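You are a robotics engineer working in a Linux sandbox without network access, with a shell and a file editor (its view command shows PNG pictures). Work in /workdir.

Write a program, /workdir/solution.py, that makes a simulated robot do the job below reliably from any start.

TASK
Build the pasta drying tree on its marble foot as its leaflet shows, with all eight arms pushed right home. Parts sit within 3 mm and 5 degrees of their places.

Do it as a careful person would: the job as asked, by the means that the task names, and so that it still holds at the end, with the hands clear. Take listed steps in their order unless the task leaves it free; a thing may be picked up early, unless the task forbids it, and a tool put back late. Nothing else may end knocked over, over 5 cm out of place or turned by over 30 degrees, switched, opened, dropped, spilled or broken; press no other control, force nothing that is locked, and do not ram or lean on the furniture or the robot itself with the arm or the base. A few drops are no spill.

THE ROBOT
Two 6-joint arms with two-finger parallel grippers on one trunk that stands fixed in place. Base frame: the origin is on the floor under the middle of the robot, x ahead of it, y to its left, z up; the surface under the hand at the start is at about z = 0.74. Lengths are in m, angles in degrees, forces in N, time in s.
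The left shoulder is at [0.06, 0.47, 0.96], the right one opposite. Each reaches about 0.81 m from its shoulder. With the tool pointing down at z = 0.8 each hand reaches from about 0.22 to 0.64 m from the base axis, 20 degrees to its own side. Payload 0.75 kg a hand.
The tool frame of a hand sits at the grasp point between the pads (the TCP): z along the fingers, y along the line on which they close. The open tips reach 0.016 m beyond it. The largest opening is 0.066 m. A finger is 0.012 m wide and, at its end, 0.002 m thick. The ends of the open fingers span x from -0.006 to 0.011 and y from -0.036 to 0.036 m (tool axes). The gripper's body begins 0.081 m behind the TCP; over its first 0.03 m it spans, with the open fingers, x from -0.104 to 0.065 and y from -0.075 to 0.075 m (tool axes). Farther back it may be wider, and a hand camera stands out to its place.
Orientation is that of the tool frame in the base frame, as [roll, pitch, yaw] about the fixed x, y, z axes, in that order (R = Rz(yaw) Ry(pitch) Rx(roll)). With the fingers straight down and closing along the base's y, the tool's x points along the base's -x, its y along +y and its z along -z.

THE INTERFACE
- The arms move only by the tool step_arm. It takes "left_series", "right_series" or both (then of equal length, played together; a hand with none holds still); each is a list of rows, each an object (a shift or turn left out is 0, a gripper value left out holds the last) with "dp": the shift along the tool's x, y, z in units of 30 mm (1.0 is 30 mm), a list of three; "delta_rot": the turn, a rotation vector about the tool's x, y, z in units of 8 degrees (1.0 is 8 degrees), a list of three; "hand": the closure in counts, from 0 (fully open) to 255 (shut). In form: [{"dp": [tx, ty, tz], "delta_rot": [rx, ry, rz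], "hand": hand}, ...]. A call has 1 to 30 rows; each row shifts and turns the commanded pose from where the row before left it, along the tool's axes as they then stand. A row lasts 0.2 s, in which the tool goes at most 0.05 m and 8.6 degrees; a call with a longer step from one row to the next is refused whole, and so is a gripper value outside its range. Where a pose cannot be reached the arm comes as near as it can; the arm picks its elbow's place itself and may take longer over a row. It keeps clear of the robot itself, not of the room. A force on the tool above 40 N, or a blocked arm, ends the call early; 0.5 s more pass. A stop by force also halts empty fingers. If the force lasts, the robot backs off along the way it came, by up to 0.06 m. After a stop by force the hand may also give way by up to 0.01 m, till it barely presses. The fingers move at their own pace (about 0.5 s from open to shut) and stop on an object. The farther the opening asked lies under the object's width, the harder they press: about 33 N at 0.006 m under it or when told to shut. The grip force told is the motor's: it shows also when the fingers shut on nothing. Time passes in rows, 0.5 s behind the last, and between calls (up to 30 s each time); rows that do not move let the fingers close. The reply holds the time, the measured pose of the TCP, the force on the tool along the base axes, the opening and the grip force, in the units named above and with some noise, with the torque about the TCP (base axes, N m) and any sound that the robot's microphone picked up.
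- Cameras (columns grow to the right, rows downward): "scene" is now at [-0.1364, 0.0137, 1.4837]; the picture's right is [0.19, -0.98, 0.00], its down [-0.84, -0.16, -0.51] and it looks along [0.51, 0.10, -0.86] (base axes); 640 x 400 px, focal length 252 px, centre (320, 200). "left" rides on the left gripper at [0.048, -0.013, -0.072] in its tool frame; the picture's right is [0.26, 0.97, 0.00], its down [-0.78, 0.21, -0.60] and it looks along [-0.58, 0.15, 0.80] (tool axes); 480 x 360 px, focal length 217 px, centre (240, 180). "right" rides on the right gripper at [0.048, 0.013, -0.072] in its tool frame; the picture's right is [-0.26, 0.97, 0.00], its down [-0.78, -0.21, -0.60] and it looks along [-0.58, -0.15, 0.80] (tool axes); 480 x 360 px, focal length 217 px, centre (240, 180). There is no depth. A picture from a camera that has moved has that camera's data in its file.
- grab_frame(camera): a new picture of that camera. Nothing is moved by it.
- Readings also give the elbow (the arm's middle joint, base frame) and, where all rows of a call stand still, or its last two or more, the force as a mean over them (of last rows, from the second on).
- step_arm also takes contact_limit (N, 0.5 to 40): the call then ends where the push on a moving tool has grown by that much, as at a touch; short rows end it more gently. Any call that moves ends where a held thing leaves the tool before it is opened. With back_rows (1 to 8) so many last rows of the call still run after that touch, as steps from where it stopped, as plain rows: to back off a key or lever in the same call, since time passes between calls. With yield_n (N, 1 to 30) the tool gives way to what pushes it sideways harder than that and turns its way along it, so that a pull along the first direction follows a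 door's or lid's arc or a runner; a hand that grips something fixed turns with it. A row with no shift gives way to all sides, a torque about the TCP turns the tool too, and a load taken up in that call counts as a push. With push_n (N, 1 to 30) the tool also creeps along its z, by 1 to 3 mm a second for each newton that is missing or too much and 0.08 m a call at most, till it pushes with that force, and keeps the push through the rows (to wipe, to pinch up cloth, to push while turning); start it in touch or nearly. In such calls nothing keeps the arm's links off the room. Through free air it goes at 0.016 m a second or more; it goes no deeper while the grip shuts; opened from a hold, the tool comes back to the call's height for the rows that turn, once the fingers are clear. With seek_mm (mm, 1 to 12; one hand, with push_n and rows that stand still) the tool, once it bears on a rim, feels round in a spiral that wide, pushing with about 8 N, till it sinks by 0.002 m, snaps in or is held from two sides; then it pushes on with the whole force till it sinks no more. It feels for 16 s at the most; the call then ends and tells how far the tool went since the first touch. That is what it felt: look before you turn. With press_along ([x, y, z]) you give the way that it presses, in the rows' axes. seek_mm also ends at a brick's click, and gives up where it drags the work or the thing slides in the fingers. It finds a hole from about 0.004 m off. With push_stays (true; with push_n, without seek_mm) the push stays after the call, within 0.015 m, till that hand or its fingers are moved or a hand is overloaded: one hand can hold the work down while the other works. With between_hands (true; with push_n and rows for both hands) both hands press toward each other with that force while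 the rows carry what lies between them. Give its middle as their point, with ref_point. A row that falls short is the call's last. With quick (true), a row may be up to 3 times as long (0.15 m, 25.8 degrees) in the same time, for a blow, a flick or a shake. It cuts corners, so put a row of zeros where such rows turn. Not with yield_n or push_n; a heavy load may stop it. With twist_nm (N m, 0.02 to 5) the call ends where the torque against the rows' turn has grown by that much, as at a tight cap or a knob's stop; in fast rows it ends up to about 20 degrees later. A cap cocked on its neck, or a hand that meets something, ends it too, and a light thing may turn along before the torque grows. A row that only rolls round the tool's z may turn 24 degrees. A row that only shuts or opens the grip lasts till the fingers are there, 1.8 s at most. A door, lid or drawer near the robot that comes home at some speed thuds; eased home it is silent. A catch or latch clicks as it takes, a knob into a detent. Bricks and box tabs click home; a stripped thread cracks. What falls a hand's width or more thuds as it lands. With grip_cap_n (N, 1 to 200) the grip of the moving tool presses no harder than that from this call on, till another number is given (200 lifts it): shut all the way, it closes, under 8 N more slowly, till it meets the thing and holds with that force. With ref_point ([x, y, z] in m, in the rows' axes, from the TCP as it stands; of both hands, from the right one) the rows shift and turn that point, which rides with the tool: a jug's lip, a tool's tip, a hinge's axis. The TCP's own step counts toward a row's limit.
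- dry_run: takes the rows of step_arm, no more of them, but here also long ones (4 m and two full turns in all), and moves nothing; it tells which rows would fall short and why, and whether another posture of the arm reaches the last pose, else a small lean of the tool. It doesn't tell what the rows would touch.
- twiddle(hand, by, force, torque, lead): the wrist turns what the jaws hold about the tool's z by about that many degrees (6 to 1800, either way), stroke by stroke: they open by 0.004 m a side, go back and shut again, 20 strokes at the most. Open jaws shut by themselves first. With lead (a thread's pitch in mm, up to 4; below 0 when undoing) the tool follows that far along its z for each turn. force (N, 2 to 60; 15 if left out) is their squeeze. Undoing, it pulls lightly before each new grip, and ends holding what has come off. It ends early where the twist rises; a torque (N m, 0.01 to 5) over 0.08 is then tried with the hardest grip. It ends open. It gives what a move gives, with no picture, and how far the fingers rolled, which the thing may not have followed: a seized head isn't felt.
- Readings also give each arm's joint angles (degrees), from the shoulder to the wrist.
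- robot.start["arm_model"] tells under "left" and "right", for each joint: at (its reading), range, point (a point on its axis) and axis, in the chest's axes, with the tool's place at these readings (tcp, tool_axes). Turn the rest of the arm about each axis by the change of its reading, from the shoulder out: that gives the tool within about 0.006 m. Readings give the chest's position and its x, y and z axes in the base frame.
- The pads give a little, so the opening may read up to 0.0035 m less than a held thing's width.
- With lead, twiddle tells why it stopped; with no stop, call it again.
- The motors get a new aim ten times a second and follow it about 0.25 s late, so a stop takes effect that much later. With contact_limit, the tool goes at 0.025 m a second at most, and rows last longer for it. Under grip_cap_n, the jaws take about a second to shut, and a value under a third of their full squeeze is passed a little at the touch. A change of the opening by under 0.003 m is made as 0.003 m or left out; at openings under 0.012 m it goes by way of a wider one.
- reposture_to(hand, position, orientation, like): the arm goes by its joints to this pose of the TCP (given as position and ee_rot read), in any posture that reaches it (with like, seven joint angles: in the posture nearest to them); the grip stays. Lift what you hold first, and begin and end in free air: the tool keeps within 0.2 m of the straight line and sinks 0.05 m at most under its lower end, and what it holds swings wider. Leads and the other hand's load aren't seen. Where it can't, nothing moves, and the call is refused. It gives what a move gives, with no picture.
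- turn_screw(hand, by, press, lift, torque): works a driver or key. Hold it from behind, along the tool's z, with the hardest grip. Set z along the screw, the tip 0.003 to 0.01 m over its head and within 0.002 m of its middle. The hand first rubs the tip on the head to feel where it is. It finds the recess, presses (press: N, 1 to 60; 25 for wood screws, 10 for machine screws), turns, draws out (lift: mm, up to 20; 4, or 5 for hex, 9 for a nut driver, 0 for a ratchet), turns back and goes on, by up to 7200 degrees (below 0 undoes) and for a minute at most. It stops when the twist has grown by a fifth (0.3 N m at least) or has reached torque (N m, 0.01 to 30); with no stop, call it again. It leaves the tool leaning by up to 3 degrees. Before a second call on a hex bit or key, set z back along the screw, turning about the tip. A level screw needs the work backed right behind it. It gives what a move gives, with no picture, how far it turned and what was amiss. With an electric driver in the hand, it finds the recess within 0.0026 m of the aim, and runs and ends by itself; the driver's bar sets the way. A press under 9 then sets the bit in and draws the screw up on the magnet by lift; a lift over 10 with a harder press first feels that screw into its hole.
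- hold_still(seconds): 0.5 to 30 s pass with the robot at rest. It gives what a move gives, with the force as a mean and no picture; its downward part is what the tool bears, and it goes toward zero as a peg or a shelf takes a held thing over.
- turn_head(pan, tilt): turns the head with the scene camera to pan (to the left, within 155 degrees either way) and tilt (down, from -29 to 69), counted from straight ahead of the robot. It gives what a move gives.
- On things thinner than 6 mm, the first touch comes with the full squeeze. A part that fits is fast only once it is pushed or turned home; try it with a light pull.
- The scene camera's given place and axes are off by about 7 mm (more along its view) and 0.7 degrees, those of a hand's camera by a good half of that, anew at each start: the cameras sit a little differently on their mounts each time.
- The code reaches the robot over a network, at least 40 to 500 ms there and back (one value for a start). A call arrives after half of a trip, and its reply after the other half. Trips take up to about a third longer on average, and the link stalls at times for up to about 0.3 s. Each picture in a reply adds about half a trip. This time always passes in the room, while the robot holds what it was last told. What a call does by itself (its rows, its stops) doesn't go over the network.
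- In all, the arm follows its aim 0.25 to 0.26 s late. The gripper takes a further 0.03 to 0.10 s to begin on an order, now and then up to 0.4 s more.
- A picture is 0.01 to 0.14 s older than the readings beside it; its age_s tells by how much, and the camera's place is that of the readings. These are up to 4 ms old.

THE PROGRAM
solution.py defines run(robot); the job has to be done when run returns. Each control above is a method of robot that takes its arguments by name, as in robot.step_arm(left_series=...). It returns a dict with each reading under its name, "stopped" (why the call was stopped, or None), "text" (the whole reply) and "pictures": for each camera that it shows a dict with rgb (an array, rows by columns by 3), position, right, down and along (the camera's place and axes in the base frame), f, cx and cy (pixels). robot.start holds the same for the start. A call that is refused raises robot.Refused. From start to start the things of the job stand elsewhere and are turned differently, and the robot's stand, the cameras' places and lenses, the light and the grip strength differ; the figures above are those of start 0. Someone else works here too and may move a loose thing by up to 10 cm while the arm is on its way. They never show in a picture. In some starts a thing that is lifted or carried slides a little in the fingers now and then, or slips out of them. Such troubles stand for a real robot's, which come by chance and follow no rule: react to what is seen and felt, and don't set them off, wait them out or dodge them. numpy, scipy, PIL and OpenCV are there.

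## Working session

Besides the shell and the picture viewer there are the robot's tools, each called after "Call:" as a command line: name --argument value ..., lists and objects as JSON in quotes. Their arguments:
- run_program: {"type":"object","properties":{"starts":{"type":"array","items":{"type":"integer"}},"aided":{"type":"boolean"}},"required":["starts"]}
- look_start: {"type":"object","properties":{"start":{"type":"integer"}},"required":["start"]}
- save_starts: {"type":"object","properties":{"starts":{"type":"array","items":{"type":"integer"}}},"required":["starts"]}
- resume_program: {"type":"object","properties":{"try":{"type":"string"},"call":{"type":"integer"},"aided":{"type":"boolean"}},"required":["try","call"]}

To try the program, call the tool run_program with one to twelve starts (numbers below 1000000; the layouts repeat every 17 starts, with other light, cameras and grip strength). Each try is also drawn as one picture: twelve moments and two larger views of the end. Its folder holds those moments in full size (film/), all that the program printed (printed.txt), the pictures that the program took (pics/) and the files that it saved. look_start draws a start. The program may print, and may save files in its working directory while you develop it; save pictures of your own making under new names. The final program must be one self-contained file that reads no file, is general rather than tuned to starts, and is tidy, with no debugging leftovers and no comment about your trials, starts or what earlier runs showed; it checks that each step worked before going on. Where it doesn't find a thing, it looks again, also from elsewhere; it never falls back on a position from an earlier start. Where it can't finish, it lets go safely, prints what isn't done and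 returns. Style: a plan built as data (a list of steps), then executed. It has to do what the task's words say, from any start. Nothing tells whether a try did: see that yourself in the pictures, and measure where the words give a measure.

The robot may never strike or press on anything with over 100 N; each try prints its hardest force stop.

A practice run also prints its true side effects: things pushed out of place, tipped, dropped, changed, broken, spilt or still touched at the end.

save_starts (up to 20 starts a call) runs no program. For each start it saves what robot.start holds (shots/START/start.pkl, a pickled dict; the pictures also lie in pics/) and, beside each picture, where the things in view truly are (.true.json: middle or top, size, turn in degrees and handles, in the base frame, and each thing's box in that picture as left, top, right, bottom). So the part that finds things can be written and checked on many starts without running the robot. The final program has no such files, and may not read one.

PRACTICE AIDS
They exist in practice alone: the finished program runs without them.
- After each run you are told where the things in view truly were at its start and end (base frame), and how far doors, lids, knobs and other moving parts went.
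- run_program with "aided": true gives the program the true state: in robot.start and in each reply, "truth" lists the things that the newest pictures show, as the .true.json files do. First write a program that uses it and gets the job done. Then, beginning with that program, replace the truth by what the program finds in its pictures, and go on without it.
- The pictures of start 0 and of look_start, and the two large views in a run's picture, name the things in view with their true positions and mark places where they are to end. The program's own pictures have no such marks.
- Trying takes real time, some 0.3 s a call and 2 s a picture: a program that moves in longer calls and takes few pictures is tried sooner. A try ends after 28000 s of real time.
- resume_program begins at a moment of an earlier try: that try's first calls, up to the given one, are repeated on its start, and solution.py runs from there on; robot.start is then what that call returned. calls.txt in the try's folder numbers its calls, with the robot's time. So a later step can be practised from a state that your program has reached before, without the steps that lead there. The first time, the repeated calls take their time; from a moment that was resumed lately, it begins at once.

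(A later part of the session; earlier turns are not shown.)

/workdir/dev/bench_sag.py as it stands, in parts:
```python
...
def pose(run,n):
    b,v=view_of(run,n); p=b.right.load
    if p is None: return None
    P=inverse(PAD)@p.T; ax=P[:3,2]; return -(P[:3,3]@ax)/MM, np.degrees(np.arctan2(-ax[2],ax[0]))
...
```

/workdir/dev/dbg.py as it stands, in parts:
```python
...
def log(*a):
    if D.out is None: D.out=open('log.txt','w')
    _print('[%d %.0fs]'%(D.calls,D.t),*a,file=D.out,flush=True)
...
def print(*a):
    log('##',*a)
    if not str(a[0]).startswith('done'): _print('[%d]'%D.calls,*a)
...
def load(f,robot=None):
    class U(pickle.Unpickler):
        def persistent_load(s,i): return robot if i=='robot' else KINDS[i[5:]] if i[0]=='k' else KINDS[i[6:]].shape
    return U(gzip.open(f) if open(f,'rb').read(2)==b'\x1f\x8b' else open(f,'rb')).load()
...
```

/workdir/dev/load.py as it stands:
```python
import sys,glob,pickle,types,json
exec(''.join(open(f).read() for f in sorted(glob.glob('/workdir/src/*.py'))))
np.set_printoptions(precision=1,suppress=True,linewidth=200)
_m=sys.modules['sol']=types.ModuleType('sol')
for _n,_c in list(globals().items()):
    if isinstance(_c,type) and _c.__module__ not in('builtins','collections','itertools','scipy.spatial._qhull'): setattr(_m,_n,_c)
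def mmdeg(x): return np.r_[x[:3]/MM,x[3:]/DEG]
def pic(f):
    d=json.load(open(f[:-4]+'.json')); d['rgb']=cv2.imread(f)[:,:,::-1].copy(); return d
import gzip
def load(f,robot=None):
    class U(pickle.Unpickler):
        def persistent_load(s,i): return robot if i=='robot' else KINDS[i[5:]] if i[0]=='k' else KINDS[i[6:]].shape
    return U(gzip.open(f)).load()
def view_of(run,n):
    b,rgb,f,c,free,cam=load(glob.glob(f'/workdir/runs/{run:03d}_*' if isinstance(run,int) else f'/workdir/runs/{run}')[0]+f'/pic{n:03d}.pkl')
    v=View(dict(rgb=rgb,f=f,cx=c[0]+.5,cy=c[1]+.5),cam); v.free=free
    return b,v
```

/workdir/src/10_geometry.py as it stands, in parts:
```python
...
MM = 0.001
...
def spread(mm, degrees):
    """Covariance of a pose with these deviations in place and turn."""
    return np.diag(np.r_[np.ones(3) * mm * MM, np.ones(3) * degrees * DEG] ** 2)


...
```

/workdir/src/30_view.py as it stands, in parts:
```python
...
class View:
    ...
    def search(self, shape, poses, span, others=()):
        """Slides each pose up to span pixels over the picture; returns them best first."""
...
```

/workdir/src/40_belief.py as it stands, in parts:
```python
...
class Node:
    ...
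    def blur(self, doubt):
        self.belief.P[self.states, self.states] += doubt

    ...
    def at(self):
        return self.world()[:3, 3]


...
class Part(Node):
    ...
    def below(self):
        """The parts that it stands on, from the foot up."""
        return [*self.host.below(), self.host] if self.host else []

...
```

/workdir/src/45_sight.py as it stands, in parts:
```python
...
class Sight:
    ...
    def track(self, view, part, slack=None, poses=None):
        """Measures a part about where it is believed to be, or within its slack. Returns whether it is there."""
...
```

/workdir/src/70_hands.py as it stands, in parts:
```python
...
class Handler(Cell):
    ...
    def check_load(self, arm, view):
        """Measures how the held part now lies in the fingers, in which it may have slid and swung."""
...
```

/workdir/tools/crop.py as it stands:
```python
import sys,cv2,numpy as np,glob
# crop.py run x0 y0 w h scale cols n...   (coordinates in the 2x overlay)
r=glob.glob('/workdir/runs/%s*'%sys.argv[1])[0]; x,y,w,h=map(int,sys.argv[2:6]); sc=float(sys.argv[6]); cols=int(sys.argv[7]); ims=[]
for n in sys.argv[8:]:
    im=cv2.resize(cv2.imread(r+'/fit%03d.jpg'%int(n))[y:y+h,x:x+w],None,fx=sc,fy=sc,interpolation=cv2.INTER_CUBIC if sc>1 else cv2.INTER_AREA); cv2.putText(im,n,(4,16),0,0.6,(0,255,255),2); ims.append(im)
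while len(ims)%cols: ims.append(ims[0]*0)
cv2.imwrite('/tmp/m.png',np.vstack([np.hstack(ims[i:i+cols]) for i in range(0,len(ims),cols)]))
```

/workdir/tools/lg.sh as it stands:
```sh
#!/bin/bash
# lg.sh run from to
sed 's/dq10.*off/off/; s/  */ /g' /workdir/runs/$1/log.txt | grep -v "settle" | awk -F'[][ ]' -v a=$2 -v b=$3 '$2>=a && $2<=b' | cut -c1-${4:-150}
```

```bash
cd /workdir && cat dev/dbg.py && tools/lg.sh 040_start235 0 195 190
```

```text
# development hooks, appended to the program for experiments
import json, pickle, os, sys, time, traceback
np.set_printoptions(precision=1, suppress=True, linewidth=200)
NAMES={'marble foot':'foot','tall column':'column','dark hub':'dark hub','short spacer':'spacer','teal hub':'teal hub','ball finial':'finial'}
def mmdeg(x): return np.r_[x[:3]/MM,x[3:]/DEG]
class D:
    calls=0; t=0; n=0; reply={}; truth=[]; view=None; cell=None; out=None; resume=None; stop_after=None; fits=[]
def log(*a):
    if D.out is None: D.out=open('log.txt','w')
    _print('[%d %.0fs]'%(D.calls,D.t),*a,file=D.out,flush=True)
_print=print
def print(*a):
    log('##',*a)
    if not str(a[0]).startswith('done'): _print('[%d]'%D.calls,*a)
class Proxy:
    def __init__(s,r): s.r=r; s.start=r.start; s.Refused=r.Refused
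    def __getattr__(s,name):
        f=getattr(s.r,name)
        def call(**k):
            try: r=f(**k)
            except s.Refused as e: D.calls+=1; log('REFUSED',name,e); raise
            D.calls+=1; D.t=r.get('t',D.t); D.reply=r
            if name=='grab_frame' and 'truth' in r: D.truth=r['truth']; json.dump(D.truth,open('truth%03d.json'%(D.n+1),'w'))
            x=[l[:200] for l in r['text'].split('\n') if not l.startswith(('left_','right_','left joints','right joints','chest','head','t:','truth')) and 'stops so far' not in l]
            if x and name!='grab_frame': log('   TEXT',name,x)
            return r
        return call
def wrap_method(cls,name,after=None,before=None):
    f=getattr(cls,name)
    def g(s,*a,**k):
        m=before(s,*a,**k) if before else None
        r=f(s,*a,**k)
        if after: after(s,r,m,*a,**k)
        return r
    setattr(cls,name,g)
def flush_view():
    v=D.view
    if v is None: return
    im=cv2.resize(v.rgb[:,:,::-1],None,fx=2,fy=2,interpolation=cv2.INTER_CUBIC)
    for px,col in v.marks:
        for p in px: cv2.circle(im,tuple(int(x) for x in np.round((p+0.5)*2-0.5)),1,col,-1)
    cv2.imwrite('fit%03d.jpg'%v.n,im if v.camera is D.cell.head else im[::-1,::-1]); D.view=None
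def new_view(s,v,m,*a):
    flush_view(); D.n+=1; v.n=D.n; v.marks=[]; D.view=v; dump((s,v.rgb,v.f,v.centre,v.free,v.camera),'pic%03d.pkl'%D.n); log(' pic',v.n,a[0].side if a else 'scene')
wrap_method(Cell,'picture',new_view); wrap_method(Cell,'overview',new_view)
wrap_method(Sight,'best_fit',lambda s,r,m,*a,**k:D.fits.append(r))
def pre_track(s,view,part,*a): D.fits=[]; return s.belief.relative(part,view.camera)[0] if part.parent else None
def post_track(s,r,m,view,part,*a):
    a=a and a[0] is not None and np.shape(a[0])==(4,4)
    if not D.fits or D.fits[0].count<5 and not r: return
    if a and not r and D.fits[0].share<0.6: return
    T=s.belief.relative(part,view.camera)[0] if part.parent else D.fits[-1].T
    if not r and a: T=D.fits[-1].T
    view.marks.append((view.edges(part.shape,T,s.blockers(view,part))[1],(0,0,255) if r else (255,0,255)))
    R=view.camera.world()[:3,:3]
    log('    ','ident' if a else 'track',part.name,'OK' if r else 'NO',' '.join('%.2f/%d'%(f.share,f.count) for f in D.fits),mmdeg(np.kron(np.eye(2),R)@gap(T,m)) if m is not None and r else carry(view.camera.world(),T[:3,3])/MM)
wrap_method(Sight,'track',post_track,pre_track); wrap_method(Sight,'identify',post_track,pre_track)
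wrap_method(Sight,'reconsider',lambda s,r,m,v,p:log('     reconsider',p.name,mmdeg(gap(inverse(m)@p.T,np.eye(4)))) if not np.allclose(m,p.T) else None,lambda s,v,p:p.T)
wrap_method(Cell,'calibrate',lambda s,r,m,a:log('  calibrate',a.side,r,a.camera.T[:3,3]/MM))
def F(arm): return np.array(D.reply.get(arm.side+'_ft_force',[0,0,0]))
wrap_method(Arm,'settle',lambda s,r,m,T,tip=np.eye(4),within=0:log('   settle',s.side,D.calls-m,mmdeg(gap(s.pose@tip,T))),lambda s,*a,**k:D.calls)
def post_push(s,r,m,poses,tip):
    q=s.joints_for(poses[-1]@inverse(tip)); p=s.load
    log('   push' if len(poses)<3 else '   rock',s.side,mmdeg(gap(s.pose@tip,poses[-1])),'F',F(s),'other',(s.cell.other(s).pose[:3,3]-m)/MM,'dq10',np.round(10*(s.linkage.read-q)).astype(int),s.way.astype(int),'off',p.offset()[:3,3]/MM if p.host else '')
wrap_method(Arm,'push',post_push,lambda s,*a:s.cell.other(s).pose[:3,3])
wrap_method(Handler,'grasp',lambda s,r,m,arm,part,g,*a,**k:log('  GRASPED',arm.side,part.name,a,'w %.1f'%(arm.width/MM),'tilt %.0f'%(180-slope_of(arm.pose)),mmdeg(gap(part.T,inverse(g))),'q',arm.linkage.read.round(0)))
wrap_method(Handler,'press',lambda s,r,m,arm,*a:log('  PRESSED',arm.load.name,mmdeg(gap(arm.load.offset(),np.eye(4)))))
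def truths():
    T={NAMES.get(t['name'],t['name']):t for t in D.truth}; out=[]
    for n in NAMES.values():
        if n in T and (n=='foot' or T[n]['centre'][2]>0.82): out.append('%s %s y%.0f t%.0f'%(n,[round(x*1000) for x in T[n]['centre']],T[n]['yaw'],T[n]['tilt']))
    for t in D.truth:
        if t['name']=='drying arm' and t['centre'][2]>0.88:
            h=T.get('dark hub' if t['centre'][2]<0.96 else 'teal hub')
            if h: out.append('d%.0f'%(103-1000*np.hypot(*(np.array(h['centre'])-t['centre'])[:2])))
    return ' | '.join(out)
wrap_method(Handler,'proud',lambda s,r,m,arm,part:log('  PROUD',part.name,'%.1f'%(r/MM),mmdeg(gap(part.offset(),np.eye(4))),truths()))
wrap_method(Builder,'turn',lambda s,r,m,hub,d,*a:log('  TURNED %.0f'%d,'%.1f'%wrap(heading(hub.world()[:3,0])-m),'F',F(s.left),s.foot.at/MM),lambda s,hub,d,*a:heading(hub.world()[:3,0]))
wrap_method(Cell,'confirm',lambda s,r,m,arm,part,*a:log('     truth',truths()) if part.host and D.truth else None)
wrap_method(Builder,'best_workplace',lambda s,r,m,*a:log('  workplace',r/MM,'foot',s.foot.at/MM,'table',np.array([s.table.front,*s.table.backs])/MM))
wrap_method(Handler,'set_down',None,lambda s,arm,T:log('  SET DOWN',arm.load.name,T[:3,3]/MM))
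D.arms=0.4; D.way=[]; D.drop=0; D.late=10; D.armed=None; D.rng=None; D.dropped=set()
def pre_travel(s,arm,T):
    p=arm.load
    if D.rng is None: D.rng=np.random.default_rng(int(abs(s.robot.start['left_position'][0])*1e6))
    if D.drop and p and not p.host and p is not s.foot and p.name not in D.dropped:
        D.dropped.add(p.name)
        if D.rng.random()<D.drop*(D.arms if p.is_arm else 1): D.armed=arm
wrap_method(Cell,'travel',lambda s,r,m,arm,T:log('   settle travel',arm.side,mmdeg(gap(arm.pose,T))),pre_travel)
_play=Arm.play
def let_fall(s,rows,k):
    rows=[dict(r) for r in rows[:k+3]]; rows[k]['hand']=int(max(0,255*(1-(s.width+0.012)/0.066)))
    s.cell.take(s.robot.step_arm(**{s.side+'_series':rows+[{},{}]})); log('  DROPPED',s.load.name,k,s.load.at/MM); s.reset(s.command(s.linkage.read))
    part=s.load; s.load=None; part.lose(); s.grip(part.opening); raise Trouble(f'the {part.name} was let fall')
def play(s,rows):
    if D.armed is s and len(rows)>8:
        D.armed=None; let_fall(s,rows,int(D.rng.integers(0,min(len(rows)-3,D.late))))
    _play(s,rows)
Arm.play=play
import types
_m=sys.modules['sol']=types.ModuleType('sol')
for _n,_c in list(globals().items()):
    if isinstance(_c,type) and _c.__module__==__name__: _c.__module__='sol'; setattr(_m,_n,_c)
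import gzip
class Pk(pickle.Pickler):
    def persistent_id(s,o):
        if isinstance(o,Proxy): return 'robot'
        for n,k in KINDS.items():
            if o is k: return 'kind:'+n
            if o is k.shape: return 'shape:'+n
def dump(o,f):
    with gzip.open(f,'wb',1) as h: Pk(h).dump(o)
def load(f,robot=None):
    class U(pickle.Unpickler):
        def persistent_load(s,i): return robot if i=='robot' else KINDS[i[5:]] if i[0]=='k' else KINDS[i[6:]].shape
    return U(gzip.open(f) if open(f,'rb').read(2)==b'\x1f\x8b' else open(f,'rb')).load()
def snapshot(b,finished): dump((b,[s.words for s in finished]),'state%04d.pkl'%D.calls)
def run(robot):
    robot=Proxy(robot); t0=time.process_time()
    builder, finished, failures = Builder(robot), set(), Counter()
    if D.resume:
        builder,f=load(D.resume,robot); finished={s for k,s in enumerate(PLAN) if s.words in f or k in f}; builder.robot=robot; D.calls=int(D.resume[-8:-4])
        for a in builder.arms: a.robot=robot; a.__dict__.setdefault('gripped',a.width)
        for p in builder.parts.values(): p.kind=KINDS['arm' if p.is_arm else p.name]; p.shape=p.kind.shape; p.__dict__.setdefault('misses',0); p.__dict__.setdefault('absences',0); p.__dict__.setdefault('presses',0); p.__dict__.setdefault('origin',None); p.__dict__.setdefault('sought',False)
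    D.cell=builder
    try:
        while True:
            open_steps = [step for step in PLAN if step not in finished or not holds(builder, step)]
            if not open_steps or failures[open_steps[0]] >= TRIES or sum(failures.values())>=MAXFAIL: break
            step = open_steps[0]; snapshot(builder,finished)
            try:
                if PLAN.index(step) in D.way:
                    D.way.remove(PLAN.index(step)); away=level(D.rng.uniform(-70,70))*0.12
                    log('FORCED WAY',away/MM,builder.make_way(types.SimpleNamespace(at=builder.foot.at+away)),builder.foot.at/MM)
                step.action(builder, *step.arguments); finished.add(step); print("done:", step.words)
                if D.stop_after==PLAN.index(step): break
            except Trouble as trouble:
                failures[step] += 1; print(f"trouble ({step.words}): {trouble}")
        builder.withdraw()
        for step in open_steps[:1]: print("not done:", step.words)
    except Exception: print(traceback.format_exc()[-900:])
    flush_view(); print('calls',D.calls,'pics',D.n,'cpu %.0f'%(time.process_time()-t0))
MAXFAIL=10
[2 2s] pic 1 left
[2 2s] calibrate left True [ 45.5 -12.6 -70.8]
[5 5s] pic 2 right
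[5 5s] calibrate right True [ 48.9 14.3 -75.7]
[8 9s] pic 3 scene
[10 14s] pic 4 left
[10 14s] ident foot OK 0.98/122 [548. 53.8 740. ]
[10 14s] ident spacer NO 0.98/104 [598.1 263.1 739.3]
[10 14s] ident spacer NO 0.61/115 [ 479.7 -160.2 740.6]
[10 14s] ident arm 1 OK 0.92/143 [ 464.7 -197.7 761. ]
[10 14s] ident arm 2 NO 0.62/154 [ 450.1 -144. 760.9]
[10 14s] ident arm 2 NO 0.72/137 [762.2 -80.2 762. ]
[10 14s] ident arm 2 NO 1.00/77 [ 401.1 -169.9 761.2]
[10 14s] ident arm 2 NO 1.00/77 [ 401.1 -169.9 761.2]
[10 14s] ident arm 2 NO 1.00/77 [ 401.1 -169.9 761.2]
[10 14s] ident arm 2 NO 1.00/77 [ 401.1 -169.9 761.2]
[10 14s] ident arm 2 NO 0.92/104 [ 431.3 -188.9 760.6]
[10 14s] ident arm 2 NO 0.88/102 [ 430.3 -191.2 760.6]
[12 19s] pic 5 left
[12 19s] ident column OK 0.94/228 [465. 295.5 740. ]
[12 19s] ident dark hub NO 0.87/180 [582. 356.3 738. ]
[12 19s] ident spacer OK 0.91/190 [596.9 262. 740. ]
[12 19s] ident teal hub NO 0.94/145 [482. 199.1 739. ]
[15 27s] pic 6 right
[15 27s] ident arm 2 NO 0.70/158 [ 578.5 -391. 771.2]
[15 27s] ident arm 2 NO 1.00/101 [ 386.7 -172.9 765.2]
[15 27s] ident arm 2 NO 0.62/181 [ 621.5 -309.2 747.9]
[15 27s] ident arm 2 NO 0.60/177 [ 494.4 -387.4 750.8]
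[17 33s] pic 7 right
[17 33s] track arm 1 OK 0.99/165 [ 31. -15.3 -2.4 -2.1 -2.9 2.7]
[17 33s] ident arm 2 OK 0.99/178 [ 566. -238.5 761. ]
[17 33s] ident arm 3 OK 0.99/179 [ 501.7 -211.6 761. ]
[17 33s] ident arm 4 OK 1.00/179 [ 533.5 -225.1 761. ]
[17 33s] ident arm 5 OK 0.98/161 [ 597.7 -252.4 761. ]
[17 33s] ident arm 6 NO 1.00/120 [ 431.3 -196.3 761.3]
[17 33s] ident arm 6 NO 0.90/121 [ 415.3 -143.3 763.7]
[17 33s] ident arm 6 NO 0.72/128 [ 388.1 -115.5 763.4]
[17 33s] ident arm 6 NO 0.72/153 [726.9 -26.3 760.7]
[17 33s] ident arm 6 NO 0.87/95 [ 392.4 -199.3 764.3]
[19 39s] pic 8 right
[19 39s] track arm 1 OK 0.98/179 [-0.5 -1.6 -0.3 0.3 0.2 -0.3]
[19 39s] track arm 2 OK 0.95/172 [ 0.3 0.4 -2.2 0.6 1.1 -0. ]
[19 39s] track arm 3 OK 0.98/177 [ 0.1 -0.1 -0.2 0.1 -0.1 -0. ]
[19 39s] track arm 4 OK 0.98/175 [ 0. 0. -0.1 0.1 0. -0. ]
[19 39s] track arm 5 OK 0.89/175 [ 0.2 0.1 -0.6 0.2 0.2 0. ]
[19 39s] ident arm 6 OK 0.99/177 [ 373.7 -159.2 761. ]
[19 39s] ident arm 7 OK 0.94/142 [ 435.6 -193.7 761. ]
[19 39s] ident arm 8 OK 0.99/139 [ 405.2 -175. 761. ]
[22 49s] pic 9 left
[22 49s] track column OK 0.99/282 [ 0.6 1.4 -0.5 0.2 0.2 0. ]
[22 49s] track spacer OK 0.93/124 [ 0.2 0.2 0.1 -0. -0. 0.2]
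[22 49s] ident dark hub OK 0.87/262 [580.6 358.4 740. ]
[22 49s] ident finial OK 0.91/125 [376.6 298.2 740. ]
[24 53s] pic 10 left
[24 53s] track foot OK 0.91/92 [ 0.3 -0.1 0.4 -0. -0. 0.6]
[24 53s] track column OK 0.93/253 [-1. -0.1 0.1 0. 0.1 -0.1]
[24 53s] track dark hub OK 0.92/249 [ 0.2 0.1 -0.1 -0. 0. 0.2]
[24 53s] ident teal hub OK 0.85/182 [485.3 198.6 740. ]
[24 53s] track foot OK 0.92/122 [ -1.6 -16. -5.7 -0.5 0. -0.6]
[24 53s] workplace [480. 50. 740.] foot [552.5 53.4 740. ] table [340. 715. 715.]
[24 53s] ## done: find the parts
[27 62s] pic 11 left
[27 62s] track teal hub OK 0.93/244 [-0.7 2.7 0.6 0.2 0.1 0.3]
[29 65s] pic 12 left
[29 65s] track teal hub OK 0.91/242 [-0.5 0.1 0.1 -0.1 -0. 0. ]
[34 74s] GRASPED left teal hub (0,) w 55.6 tilt 15 [ 0.8 -0. 1. -0.1 -0. 0. ] q [ -38. 51. 65. 12. 76. -138.]
[35 76s] SET DOWN teal hub [470. 400. 740.]
[38 90s] pic 13 left
[38 90s] track teal hub OK 0.95/208 0.95/208 [-0. 0.3 0.5 -0. -0.2 -0.1]
[40 95s] push left [ 0.6 -0.7 2.8 -0.3 -0.2 -0. ] F [-11.7 0.5 10.6] other [0. 0. 0.] off 
[44 100s] pic 14 left
[44 100s] track teal hub OK 0.97/245 [-0.8 1.1 -0.5 0.1 0.2 0. ]
[44 100s] ## done: make room for the tree
[44 100s] workplace [500. 70. 740.] foot [552.3 53.4 740. ] table [340. 715. 715.]
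[47 111s] pic 15 left
[47 111s] track spacer OK 0.99/142 [ 2.1 -0.9 1.5 0.2 -0.4 -0.2]
[49 114s] pic 16 left
[49 114s] track spacer OK 0.95/149 [ 0.1 0. 0.1 0. -0. -0. ]
[53 121s] GRASPED left spacer (0,) w 33.1 tilt 35 [-0. -0. -1.6 -0. 0.1 -0. ] q [ -34. 62. 50. 38. 74. -104.]
[54 123s] SET DOWN spacer [390. 380. 740.]
[57 136s] pic 17 left
[57 136s] track spacer OK 0.97/107 0.97/107 [ 0.4 -0.8 0.6 -0.4 -0.2 0.1]
[60 142s] push left [ 3.7 0.9 3.4 -0.1 -0.5 0.5] F [-12.4 0.8 16.1] other [ 0. -0. 0.1] off 
[64 147s] pic 18 left
[64 147s] track spacer OK 0.96/149 [ 1.1 -0.3 0.3 -0.3 -0.1 0.1]
[67 159s] pic 19 left
[67 159s] track finial OK 0.82/113 [ 1.3 0.4 -0.3 -0. -0.3 0.4]
[69 162s] pic 20 left
[69 162s] track finial OK 0.85/115 [ 0.8 -0.1 -0.1 0.1 -0.2 0.1]
[73 170s] GRASPED left finial (0,) w 33.3 tilt 25 [ 2.2 0. 0.1 0. 0.4 -0.1] q [ -37. 21. 135. 79. 17. -111.]
[74 172s] SET DOWN finial [390. 280. 740.]
[76 175s] pic 21 left
[76 175s] track finial OK 0.97/78 0.96/78 [ 0.5 0.8 0.2 0.7 -0.6 0.1]
[78 180s] push left [ 0.6 0.2 3. 0.3 -0.1 0.2] F [-12.2 7.9 10.7] other [0. 0. 0.] off 
[82 185s] pic 22 left
[82 185s] track finial OK 0.90/113 [ 0.3 0.2 -0. 0.1 -0.1 0.5]
[86 198s] pic 23 left
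[86 198s] track foot OK 0.97/93 [-1.9 -1.8 -0.6 -0.1 0.2 -0.4]
[86 198s] track foot OK 0.97/91 [ 0. -0. -0. -0. 0. 1.6]
[86 198s] reconsider foot [-0. -0. -0. 0. 0. -0.4]
[88 200s] pic 24 left
[88 200s] track foot OK 0.96/81 [-1.1 -0.5 0.2 -0. 0.1 0. ]
[94 211s] GRASPED left foot () w 15.9 tilt 35 [-0.4 -0. 0. -0.1 -0. 0.1] q [-34. 56. 60. -34. 46. 65.]
[101 227s] pic 25 left
[101 227s] track foot OK 0.93/91 [ 3.2 -5.8 -0.3 -0. -0.2 0.7]
[103 231s] pic 26 left
[103 231s] track foot OK 0.94/89 [-0.4 -0.9 0.1 -0.1 0. 0. ]
[103 231s] ## done: bring the foot within reach
[106 239s] pic 27 left
[106 239s] track column OK 0.99/204 [-1.2 0.2 -0.5 0.2 0.2 -0.1]
[108 241s] pic 28 left
[108 241s] track column OK 0.87/204 [ 0.2 -0.2 0.2 0. -0. 0. ]
[111 247s] GRASPED left column (0,) w 33.4 tilt 35 [ 0.1 0. 0.4 0.1 0.1 -0.1] q [ -9. 27. 111. -52. 44. 110.]
[114 254s] pic 29 left
[114 254s] track column OK 0.99/115 0.99/115 [ 0.1 0.1 0.2 0. -0.3 -0.3]
[114 254s] track foot OK 0.96/26 [ 0.2 -0.9 0.4 -0.2 -0.1 -0. ]
[116 256s] pic 30 left
[116 256s] track column OK 1.00/115 1.00/115 [-0. 0. -0. 0. -0. -0.1]
[116 256s] track foot OK 1.00/31 [-0.3 0.1 0. -0.1 0. -0. ]
[119 262s] push left [-0.1 -0.2 0.3 -0. 0.1 -0.2] F [ 3.3 -3.1 5.3] other [0. 0. 0.] off [-0.1 -0.2 9.3]
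[120 264s] push left [-0.1 -0.4 0.7 0. 0. -0. ] F [ 3.5 -1.8 4.6] other [0. 0. 0.] off [-0.2 -0.3 3.7]
[121 265s] push left [ 0.1 -0.9 3.9 -0.2 -0.1 -0.2] F [ 1.7 -2.3 8. ] other [0. 0. 0.] off [-0.1 -0.9 -0.1]
[122 265s] pic 31 left
[122 265s] track column OK 0.97/115 0.97/115 [-0.2 0.5 -0. 0.4 0.1 -0. ]
[122 265s] track foot OK 1.00/26 [ 0.1 0.1 0.1 0.1 -0. -0. ]
[122 265s] PRESSED column [-0.2 -0.4 -0.3 0.1 0.1 -0.2]
[126 271s] pic 32 left
[126 271s] track foot OK 1.00/30 [-0.4 -0.3 -0.1 -0. 0. -0. ]
[126 271s] track column OK 0.95/194 [ 0.1 -0.3 0.5 0.1 0. 0.8]
[126 271s] PROUD column 0.6 [ 0. -0.2 0.6 0. -0. 0.8] foot [492, 62, 760] y-75 t0 | column [492, 62, 838] y-75 t0
[126 271s] ## done: put the column on the foot
[128 275s] pic 33 left
[128 275s] track dark hub OK 0.95/239 [-1. 1. -0.6 -0. 0.1 0.2]
[130 278s] pic 34 left
[130 278s] track dark hub OK 0.95/245 [ 0.3 0.4 0.1 -0. -0.1 0.1]
[135 287s] GRASPED left dark hub (0,) w 55.6 tilt 35 [-0.4 0. 0.6 0. 0.1 0. ] q [ -0. 56. 63. -36. 74. 115.]
[138 294s] pic 35 left
[138 294s] track dark hub OK 0.92/198 0.92/198 [ 0.1 0. 0.1 0. -0.1 0.1]
[138 294s] track column OK 0.86/86 [-0.6 -0.4 -0.3 0.1 0.2 -0.1]
[141 299s] pic 36 left
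[141 299s] track dark hub OK 0.91/198 0.92/198 [-0. 0.1 0. 0. 0. -0. ]
[141 299s] track column OK 1.00/48 [ 0.3 -0.4 0.1 0. -0.1 -0.2]
[143 303s] push left [-0.2 -0.1 0.4 0.1 -0.1 -0.3] F [ 2.4 -2.4 5.8] other [0. 0. 0.] off [-0.3 0. 9.4]
[144 305s] push left [ 0. -0.1 -0.3 0.2 -0.1 -0.4] F [ 2.3 -2.8 6.2] other [0. 0. 0.] off [-0. -0.1 2.7]
[145 306s] push left [ 0.5 -1.3 4.3 -0.4 -0.2 -0. ] F [ 0.5 -0.1 8.4] other [0. 0. 0.] off [ 0.2 -1.4 0.3]
[146 306s] pic 37 left
[146 306s] track dark hub OK 0.93/198 0.93/199 [-0. 0.1 -0. 0.2 0.1 0. ]
[146 306s] track column OK 1.00/33 [ 0.3 -0.3 -0.3 0. -0. -0. ]
[146 306s] PRESSED dark hub [ 0.1 -0.9 0.6 -0.2 -0.1 0. ]
[150 313s] pic 38 left
[150 313s] track column OK 1.00/37 [ 0.1 -0. 0. -0. -0. 0. ]
[150 313s] track dark hub OK 0.88/240 [-0.2 0.1 -0.7 -0.2 -0.1 -0.3]
[150 313s] PROUD dark hub -0.7 [-0.1 0. -0.7 -0.2 -0. -0.3] foot [492, 62, 760] y-75 t0 | column [492, 62, 838] y-75 t0 | dark hub [492, 62, 921] y-165 t0
[150 313s] ## done: put the dark hub on the column
[151 313s] pic 39 left
[151 313s] track dark hub OK 0.93/242 [ 0.4 -0.3 0.5 -0.1 -0.1 -0. ]
[151 313s] track column OK 1.00/38 [ 0.4 -0.1 0. -0. -0.1 -0. ]
[151 313s] truth foot [492, 62, 760] y-75 t0 | column [492, 62, 838] y-75 t0 | dark hub [492, 62, 921] y-165 t0
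[155 321s] GRASPED left dark hub () w 55.6 tilt 40 [-1.9 0. 0. 0. -0.3 0. ] q [-35. 31. 79. -36. 46. 61.]
[156 325s] TURNED -17 -15.7 F [-5.9 2.3 -0.6] [503.8 68.4 739.6]
[157 327s] TURNED 2 2.0 F [ 8.8 -4.6 2.6] [503.8 68.4 739.6]
[158 327s] pic 40 left
[158 327s] track dark hub OK 0.95/189 0.95/189 [ 0.4 1. 1. 0.4 -0.5 1.8]
[161 336s] pic 41 right
[161 336s] track arm 6 OK 0.99/151 [-0.4 -4.8 1.2 -0.3 0.1 -0.5]
[163 338s] pic 42 right
[163 338s] track arm 6 OK 0.98/141 [ 0.5 -0. 1.2 0.2 0.1 -0.1]
[169 349s] GRASPED right arm 6 (0,) w 8.8 tilt 35 [-0.4 0. 0.5 -0. 0.1 0. ] q [ 32. 27. 127. 98. 18. -130.]
[172 357s] pic 43 left
[172 357s] track dark hub OK 0.94/189 0.95/189 [ 0. 0.1 0. 0. -0. 0. ]
[173 357s] pic 44 right
[173 357s] track arm 6 OK 0.97/61 0.98/59 [ 1. 0.8 -0.2 1. -0.9 0.2]
[173 357s] track foot NO 0.37/26 0.40/71 [505.1 69.4 739.7]
[173 357s] track column NO 0.51/225 0.51/225 [505.1 69.4 765.7]
[173 357s] track dark hub NO 0.47/45 0.46/46 [504.8 69. 895.8]
[176 364s] pic 45 left
[176 364s] track arm 6 NO 0.53/64 0.54/59 [441.5 -4.6 953.1]
[178 366s] pic 46 left
[178 366s] track arm 6 NO 0.45/75 0.55/64 [453.6 7.6 952.4]
[181 371s] pic 47 right
[181 371s] track arm 6 OK 0.97/76 0.97/77 [ 0.1 0. -0.2 -0.1 0.1 -0.1]
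[181 371s] track foot NO 0.19/37 0.38/73 [505.1 69.4 739.7]
[181 371s] track column NO 0.51/137 0.51/137 [505.1 69.4 765.7]
[185 378s] push right [-0.8 0.5 -1.7 0. 0. 0.2] F [-14. -13.9 -1.3] other [-0. 0.1 -0. ] off [ 1.7 -0.7 16.3]
[186 380s] push right [ 0.7 -0.9 -1.3 -0.2 -0.1 0.1] F [-12.9 -15. -1.6] other [0. 0. 0.] off [ 1.2 1.3 10.3]
[187 382s] push right [-1.6 -0.2 -1.6 0. 0.2 -0. ] F [-13.7 -15. -2.1] other [0. 0. 0.] off [ 1.4 -1. -2.7]
[188 383s] push right [ 0.2 -0.5 -1.6 -0.2 0.1 0. ] F [-14.6 -15.7 -2.7] other [0. 0. 0.] off [ 1.3 0.5 -7.7]
[189 385s] push right [-1. -1.1 -1.6 -0.2 0.2 -0. ] F [-13.5 -16.9 -2.6] other [0. 0. 0.] off [ 1.1 -0. -10.4]
[190 385s] pic 48 right
[190 385s] track arm 6 OK 1.00/61 1.00/61 [ 0.2 0.1 0.1 0.2 -0.1 -0.2]
[191 385s] pic 49 right
[191 385s] track arm 6 OK 1.00/61 1.00/61 [ 0. 0. 0.1 0.1 -0.1 -0.1]
[193 390s] ## trouble (push arm 1 of 4 home in the dark hub): the arm 6 does not go into its fit
[195 393s] pic 50 left
[195 393s] track dark hub OK 0.93/189 0.93/189 [ 0. -0. 0. 0. -0. -0.]
```

```bash
cd /workdir && cat > /tmp/allno.py <<'E'
import glob,re,collections
tot=0;bad=collections.Counter()
for f in sorted(glob.glob('runs/0[23][0-9]_*/log.txt')+glob.glob('runs/04*_*/log.txt')):
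    pics=[];cur=None
    for l in open(f):
        m=re.search(r'pic (\d+) (left|right|scene)',l)
        if m: cur=[m.group(2),int(m.group(1)),[]];pics.append(cur)
        m=re.search(r'track (foot|column|dark hub|spacer|teal hub|arm \d) (OK|NO)',l)
        if m and cur: cur[2].append((m.group(1),m.group(2)))
    for side,n,t in pics:
        if side=='right' and t and t[0][0].startswith('arm'):
            tree=[x for x in t if not x[0].startswith('arm')]
            if any(x[0]=='column' for x in tree) and any(x[0] in('foot','dark hub') for x in tree):
                tot+=1
                if all(x[1]=='NO' for x in tree): bad[f.split('/')[1]]+=1
print(tot,bad)
E
python /tmp/allno.py; python - <<'E'
import glob,json,numpy as np
out=[]
for s in range(17):
    f=glob.glob(f'/workdir/shots/{s}/pics/*scene*.true.json')[0]
    t=json.load(open(f)); t=t if isinstance(t,list) else t.get('things',t)
    a=np.array([x['centre'] for x in t if x['name']=='drying arm'])
    print(s,len(a),a.min(0).round(2),a.max(0).round(2),'right d',np.hypot(a[:,0]-.06,a[:,1]+.47).max().round(2),'left d',np.hypot(a[:,0]-.06,a[:,1]-.47).min().round(2))
E
```

```text
1168 Counter({'040_start235': 16, '025_start34': 1})
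0 8 [ 0.29 -0.25  0.76] [ 0.53 -0.2   0.76] right d 0.54 left d 0.75
1 8 [ 0.36 -0.31  0.76] [ 0.61 -0.27  0.76] right d 0.58 left d 0.83
2 8 [ 0.35 -0.18  0.76] [ 0.59 -0.11  0.76] right d 0.6 left d 0.65
3 8 [ 0.24 -0.29  0.76] [ 0.47 -0.2   0.76] right d 0.49 left d 0.77
4 8 [ 0.36 -0.31  0.76] [ 0.6  -0.3   0.76] right d 0.57 left d 0.83
5 8 [ 0.3  -0.19  0.76] [ 0.55 -0.18  0.76] right d 0.56 left d 0.7
6 8 [ 0.28 -0.24  0.76] [ 0.53 -0.23  0.76] right d 0.52 left d 0.74
7 8 [ 0.25 -0.33  0.76] [ 0.49 -0.31  0.76] right d 0.46 left d 0.8
8 8 [ 0.32 -0.36  0.76] [ 0.56 -0.36  0.76] right d 0.51 left d 0.87
9 8 [ 0.36 -0.42  0.76] [ 0.61 -0.41  0.76] right d 0.55 left d 0.93
10 8 [ 0.46 -0.3   0.76] [ 0.7  -0.25  0.76] right d 0.66 left d 0.83
11 8 [ 0.31 -0.28  0.76] [ 0.56 -0.28  0.76] right d 0.53 left d 0.79
12 8 [ 0.28 -0.43  0.76] [ 0.51 -0.33  0.76] right d 0.47 left d 0.91
13 8 [ 0.35 -0.22  0.76] [ 0.59 -0.18  0.76] right d 0.59 left d 0.71
14 8 [ 0.39 -0.27  0.76] [ 0.62 -0.18  0.76] right d 0.59 left d 0.73
15 8 [ 0.36 -0.36  0.76] [ 0.6  -0.32  0.76] right d 0.56 left d 0.89
16 8 [ 0.32 -0.3   0.76] [ 0.57 -0.28  0.76] right d 0.54 left d 0.81
```

```bash
cd /workdir && cat runs/040_start237/printed.txt | cut -c1-200; grep -n "trouble" runs/040_start237/log.txt | head -3
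```

```text
[416] trouble (push arm 1 of 4 home in the teal hub): the arm 5 is not to be seen in the right hand
[425] trouble (push arm 1 of 4 home in the teal hub): the arm 5 is not to be seen in the right hand
[433] trouble (push arm 1 of 4 home in the teal hub): the arm 5 is not to be seen in the right hand
[441] trouble (push arm 1 of 4 home in the teal hub): the arm 5 is not to be seen in the right hand
[441] trouble (push arm 1 of 4 home in the teal hub): there is no place to put the arm 5 down
[441] trouble (push arm 1 of 4 home in the teal hub): there is no place to put the arm 5 down
[441] trouble (push arm 1 of 4 home in the teal hub): there is no place to put the arm 5 down
[441] trouble (push arm 1 of 4 home in the teal hub): there is no place to put the arm 5 down
[441] trouble (push arm 1 of 4 home in the teal hub): there is no place to put the arm 5 down
[441] trouble (push arm 1 of 4 home in the teal hub): there is no place to put the arm 5 down
[445] there is no place to put the arm 5 down
[446] not done: push arm 1 of 4 home in the teal hub
[446] calls 446 pics 107 cpu 61
493:[416 836s] ## trouble (push arm 1 of 4 home in the teal hub): the arm 5 is not to be seen in the right hand
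511:[425 850s] ## trouble (push arm 1 of 4 home in the teal hub): the arm 5 is not to be seen in the right hand
528:[433 862s] ## trouble (push arm 1 of 4 home in the teal hub): the arm 5 is not to be seen in the right hand
```

```bash
cd /workdir && tools/lg.sh 040_start237 385 445 170
```

```text
[386 777s] pic 88 left
[386 777s] track teal hub OK 0.95/255 [-0.2 -0.3 0.4 -0.1 -0. -0.1]
[386 777s] track spacer OK 0.96/28 [-0. 0. -0. -0. 0.1 -0.1]
[386 777s] truth foot [425, 12, 760] y175 t0 | column [425, 12, 838] y174 t0 | dark hub [425, 12, 921] y83 t0 | spacer [425, 12, 959] y83 t0 | teal hub [425, 12, 997] y83
[392 786s] GRASPED left teal hub () w 55.4 tilt 40 [-1.8 0. -0. 0. -0.3 -0. ] q [-50. 20. 82. -3. 40. 3.]
[394 797s] TURNED -49 -47.7 F [-10.6 9.9 -0.9] [419.5 10.6 740.2]
[395 799s] TURNED 2 2.4 F [-4.2 2.7 -0.5] [419.5 10.6 740.2]
[396 799s] pic 89 left
[396 799s] track teal hub OK 0.95/203 0.95/203 [ 0.4 1.6 0.6 0.3 -0.1 0.7]
[399 808s] pic 90 right
[399 808s] track arm 5 OK 0.99/150 [ 1.3 -0.3 -0.3 0.1 -0.1 0.1]
[401 810s] pic 91 right
[401 810s] track arm 5 OK 0.98/141 [ 0.5 -0.1 -0.1 0.1 0.1 -0. ]
[405 817s] GRASPED right arm 5 (0,) w 8.6 tilt 35 [-0.2 -0. -0.1 -0. 0.1 -0. ] q [ 38. 50. 75. -27. 78. 139.]
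[409 827s] pic 92 left
[409 827s] track teal hub OK 0.95/203 0.95/203 [0. 0.1 0. 0. 0. 0. ]
[410 827s] pic 93 right
[410 827s] track arm 5 OK 0.31/45 0.77/35 [20.6 16.3 15.5 5. -6. -1.5]
[410 827s] track foot OK 0.97/32 [-5.1 0.2 -2.4 -0.1 0.5 0.1]
[410 827s] track column OK 1.00/100 [ 0.7 -0.2 -0.3 -0. 0.1 4.4]
[410 827s] track dark hub OK 0.89/149 [-0.5 0.5 -1. 0.1 -0.6 2.5]
[410 827s] track spacer OK 0.98/45 [ 0.1 -0. 0.7 -0. 0.1 0.5]
[410 827s] track teal hub OK 0.85/26 [-0.1 0. 0.3 0. 0.1 -0.1]
[412 831s] pic 94 left
[412 831s] track arm 5 OK 0.70/47 0.73/44 [-0.1 -0.2 -0.1 -0. 0.2 -0. ]
[416 836s] pic 95 right
[416 836s] track arm 5 NO 0.56/57 0.57/56 [332.4 -56.6 997.9]
[416 836s] track arm 5 NO 0.56/57 0.57/56 [332.4 -56.6 997.9]
[416 836s] ## trouble (push arm 1 of 4 home in the teal hub): the arm 5 is not to be seen in the right hand
[418 840s] pic 96 left
[418 840s] track teal hub OK 0.95/203 0.95/203 [-0. 0. 0. 0. -0. 0.]
[419 840s] pic 97 right
[419 840s] track arm 5 NO 0.50/20 0.69/36 [ 313.1 -70.5 1072.7]
[419 840s] track arm 5 OK 0.50/20 0.70/47 [ 9.6 5.2 16.3 4.9 -4.8 -2.3]
[419 840s] track foot OK 0.90/62 [ 0.2 0. -0.2 0. 0.1 -0.1]
[419 840s] track column OK 1.00/106 [ 0.1 -0. -0. 0. 0. 0.3]
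[419 840s] track dark hub NO 0.55/94 0.55/94 [419.6 12.4 896.2]
[419 840s] track spacer NO 0.45/20 0.45/20 [419.6 12.3 932.6]
[421 845s] pic 98 left
[421 845s] track arm 5 OK 0.76/42 0.81/43 [-1.7 0.1 -5.1 -1.5 1.9 0.1]
[425 850s] pic 99 right
[425 850s] track arm 5 NO 0.45/74 0.54/71 [331.8 -57.2 998.4]
[425 850s] track arm 5 NO 0.45/74 0.72/32 [331.8 -57.2 998.4]
[425 850s] ## trouble (push arm 1 of 4 home in the teal hub): the arm 5 is not to be seen in the right hand
[427 854s] pic 100 left
[427 854s] track teal hub OK 0.94/202 0.94/202 [-0. 0. 0. 0.1 0. -0. ]
[428 854s] pic 101 right
[428 854s] track arm 5 OK 0.65/20 0.71/38 [ 0. -0.5 5.2 3.3 -3.6 -0.4]
[428 854s] track foot OK 0.85/62 [-1.5 -0.8 -1.9 -0.2 0.3 0. ]
[428 854s] track column OK 0.85/103 [ 0. 0. -0. -0. 0. 0.1]
[428 854s] track dark hub NO 0.46/48 0.46/48 [419.7 12.4 896.5]
[428 854s] track teal hub OK 1.00/15 [-0.3 0.6 -0.4 -0.1 -0.1 0.2]
[430 858s] pic 102 left
[430 858s] track arm 5 OK 0.68/44 0.74/42 [-0.1 0.1 -1.2 -0.1 -0.1 0.1]
[433 862s] pic 103 right
[433 862s] track arm 5 NO 0.40/85 0.71/34 [332.5 -56.5 997. ]
[433 862s] track arm 5 NO 0.40/85 0.65/34 [332.5 -56.5 997. ]
[433 862s] ## trouble (push arm 1 of 4 home in the teal hub): the arm 5 is not to be seen in the right hand
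[435 865s] pic 104 left
[435 865s] track teal hub OK 0.94/202 0.95/202 [-0. 0. 0. 0. 0. -0.]
[436 865s] pic 105 right
[436 865s] track arm 5 NO 0.32/31 0.81/21 [ 317.4 -69.8 1073.6]
[436 865s] track arm 5 OK 0.32/31 0.80/40 [ 5.4 6. -34.5 -15. 17.7 0.7]
[436 865s] track foot OK 0.82/55 [-1.1 -0. -0.9 -0. 0.2 0. ]
[436 865s] track column OK 0.70/99 0.70/99 [-0.2 0.1 -0.1 -0. 0. 0.6]
[436 865s] track dark hub OK 0.74/47 0.74/47 [ 0. 0. -0.1 0.1 0. 0.2]
[436 865s] track teal hub OK 0.99/69 [-0.2 0.2 -0.2 0. -0.2 0.1]
[438 870s] pic 106 left
[438 870s] track arm 5 OK 0.68/44 0.79/34 [-3. -1.1 6.1 0.8 -1.7 0. ]
[441 874s] pic 107 right
[441 874s] track arm 5 NO 0.36/42 0.66/38 [332.9 -57. 996.7]
[441 874s] track arm 5 NO 0.36/42 0.67/39 [332.9 -57. 996.7]
[441 874s] ## trouble (push arm 1 of 4 home in the teal hub): the arm 5 is not to be seen in the right hand
[441 874s] ## trouble (push arm 1 of 4 home in the teal hub): there is no place to put the arm 5 down
[441 874s] ## trouble (push arm 1 of 4 home in the teal hub): there is no place to put the arm 5 down
[441 874s] ## trouble (push arm 1 of 4 home in the teal hub): there is no place to put the arm 5 down
[441 874s] ## trouble (push arm 1 of 4 home in the teal hub): there is no place to put the arm 5 down
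[441 874s] ## trouble (push arm 1 of 4 home in the teal hub): there is no place to put the arm 5 down
[441 874s] ## trouble (push arm 1 of 4 home in the teal hub): there is no place to put the arm 5 down
[445 886s] ## there is no place to put the arm 5 down
```

```bash
cd /workdir && export OMP_NUM_THREADS=1 OPENBLAS_NUM_THREADS=1 && cat > /tmp/t1.py <<'E'
exec(open('/workdir/dev/load.py').read())
for n in (44,47,):
  for mm in (10,15,20):
    for seed in range(3):
        b,v=view_of('040_start235',n); b.random=np.random.default_rng(seed)
        b.right.linkage.parent.blur(spread(mm,0))
        hub=b.parts['dark hub']; p0=b.right.pose[:3,3].copy(); h0=hub.at.copy()
        b.check_load(b.right,v)
        r=[b.track(v,p,None if p is b.foot else spread(0,0)) for p in hub.below()]+[b.track(v,hub)]
        print(n,mm,r,(b.right.pose[:3,3]-p0-(hub.at-h0))/MM)
E
python /tmp/t1.py
```

```text
44 10 [np.False_, np.True_, np.True_] [ 34.7 -10.6  -2.2]
44 10 [np.False_, np.True_, np.True_] [ 32.  -14.1  -0.2]
44 10 [np.False_, np.True_, np.True_] [ 34.7 -10.6  -2.2]
44 15 [np.False_, np.True_, np.True_] [ 35.  -10.7  -2.4]
44 15 [np.False_, np.True_, np.True_] [ 33.5 -12.6  -0.9]
44 15 [np.False_, np.True_, np.True_] [ 35.  -10.8  -2.4]
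44 20 [np.False_, np.True_, np.True_] [ 35.1 -10.8  -2.4]
44 20 [np.False_, np.True_, np.True_] [ 35.1 -10.8  -2.4]
44 20 [np.False_, np.True_, np.True_] [ 35.1 -10.8  -2.4]
47 10 [np.False_, np.True_, False] [ 32.  -13.8   1.3]
47 10 [np.False_, np.True_, False] [ 32.  -13.7  -0.3]
47 10 [np.False_, np.True_, False] [ 32.  -13.8   1.3]
47 15 [np.False_, np.True_, False] [ 32.3 -13.8   1. ]
47 15 [np.False_, np.True_, False] [ 32.3 -13.8   1. ]
47 15 [np.False_, np.True_, False] [ 32.3 -13.8   1. ]
47 20 [np.False_, np.True_, False] [ 32.4 -13.9   0.9]
47 20 [np.False_, np.True_, False] [ 32.4 -13.9   0.9]
47 20 [np.False_, np.True_, False] [ 32.4 -13.9   0.9]
```

```bash
cd /workdir && python tools/crop.py 040_start237 0 0 960 720 0.6 3 91 93 94 95 97 98 && python - <<'E'
import json
for n in (91,93,94,95,97):
    t=json.load(open('/workdir/runs/040_start237/truth%03d.json'%n))
    for x in t:
        if x['name']=='drying arm' and x['centre'][2]>0.93: print(n,x)
E
```

```text
93 {'name': 'drying arm', 'centre': [0.318, -0.073, 1.048], 'size': [0.01, 0.01, 0.15], 'yaw': -139.0, 'tilt': 125, 'foot_top_z': [1.001, 1.095]}
94 {'name': 'drying arm', 'centre': [0.321, -0.071, 0.999], 'size': [0.01, 0.01, 0.15], 'yaw': -138.0, 'tilt': 132, 'foot_top_z': [0.944, 1.053]}
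95 {'name': 'drying arm', 'centre': [0.311, -0.077, 0.964], 'size': [0.01, 0.01, 0.15], 'yaw': -138.0, 'tilt': 132, 'foot_top_z': [0.91, 1.018]}
97 {'name': 'drying arm', 'centre': [0.292, -0.092, 1.039], 'size': [0.01, 0.01, 0.15], 'yaw': -138.0, 'tilt': 132, 'foot_top_z': [0.985, 1.094]}
```

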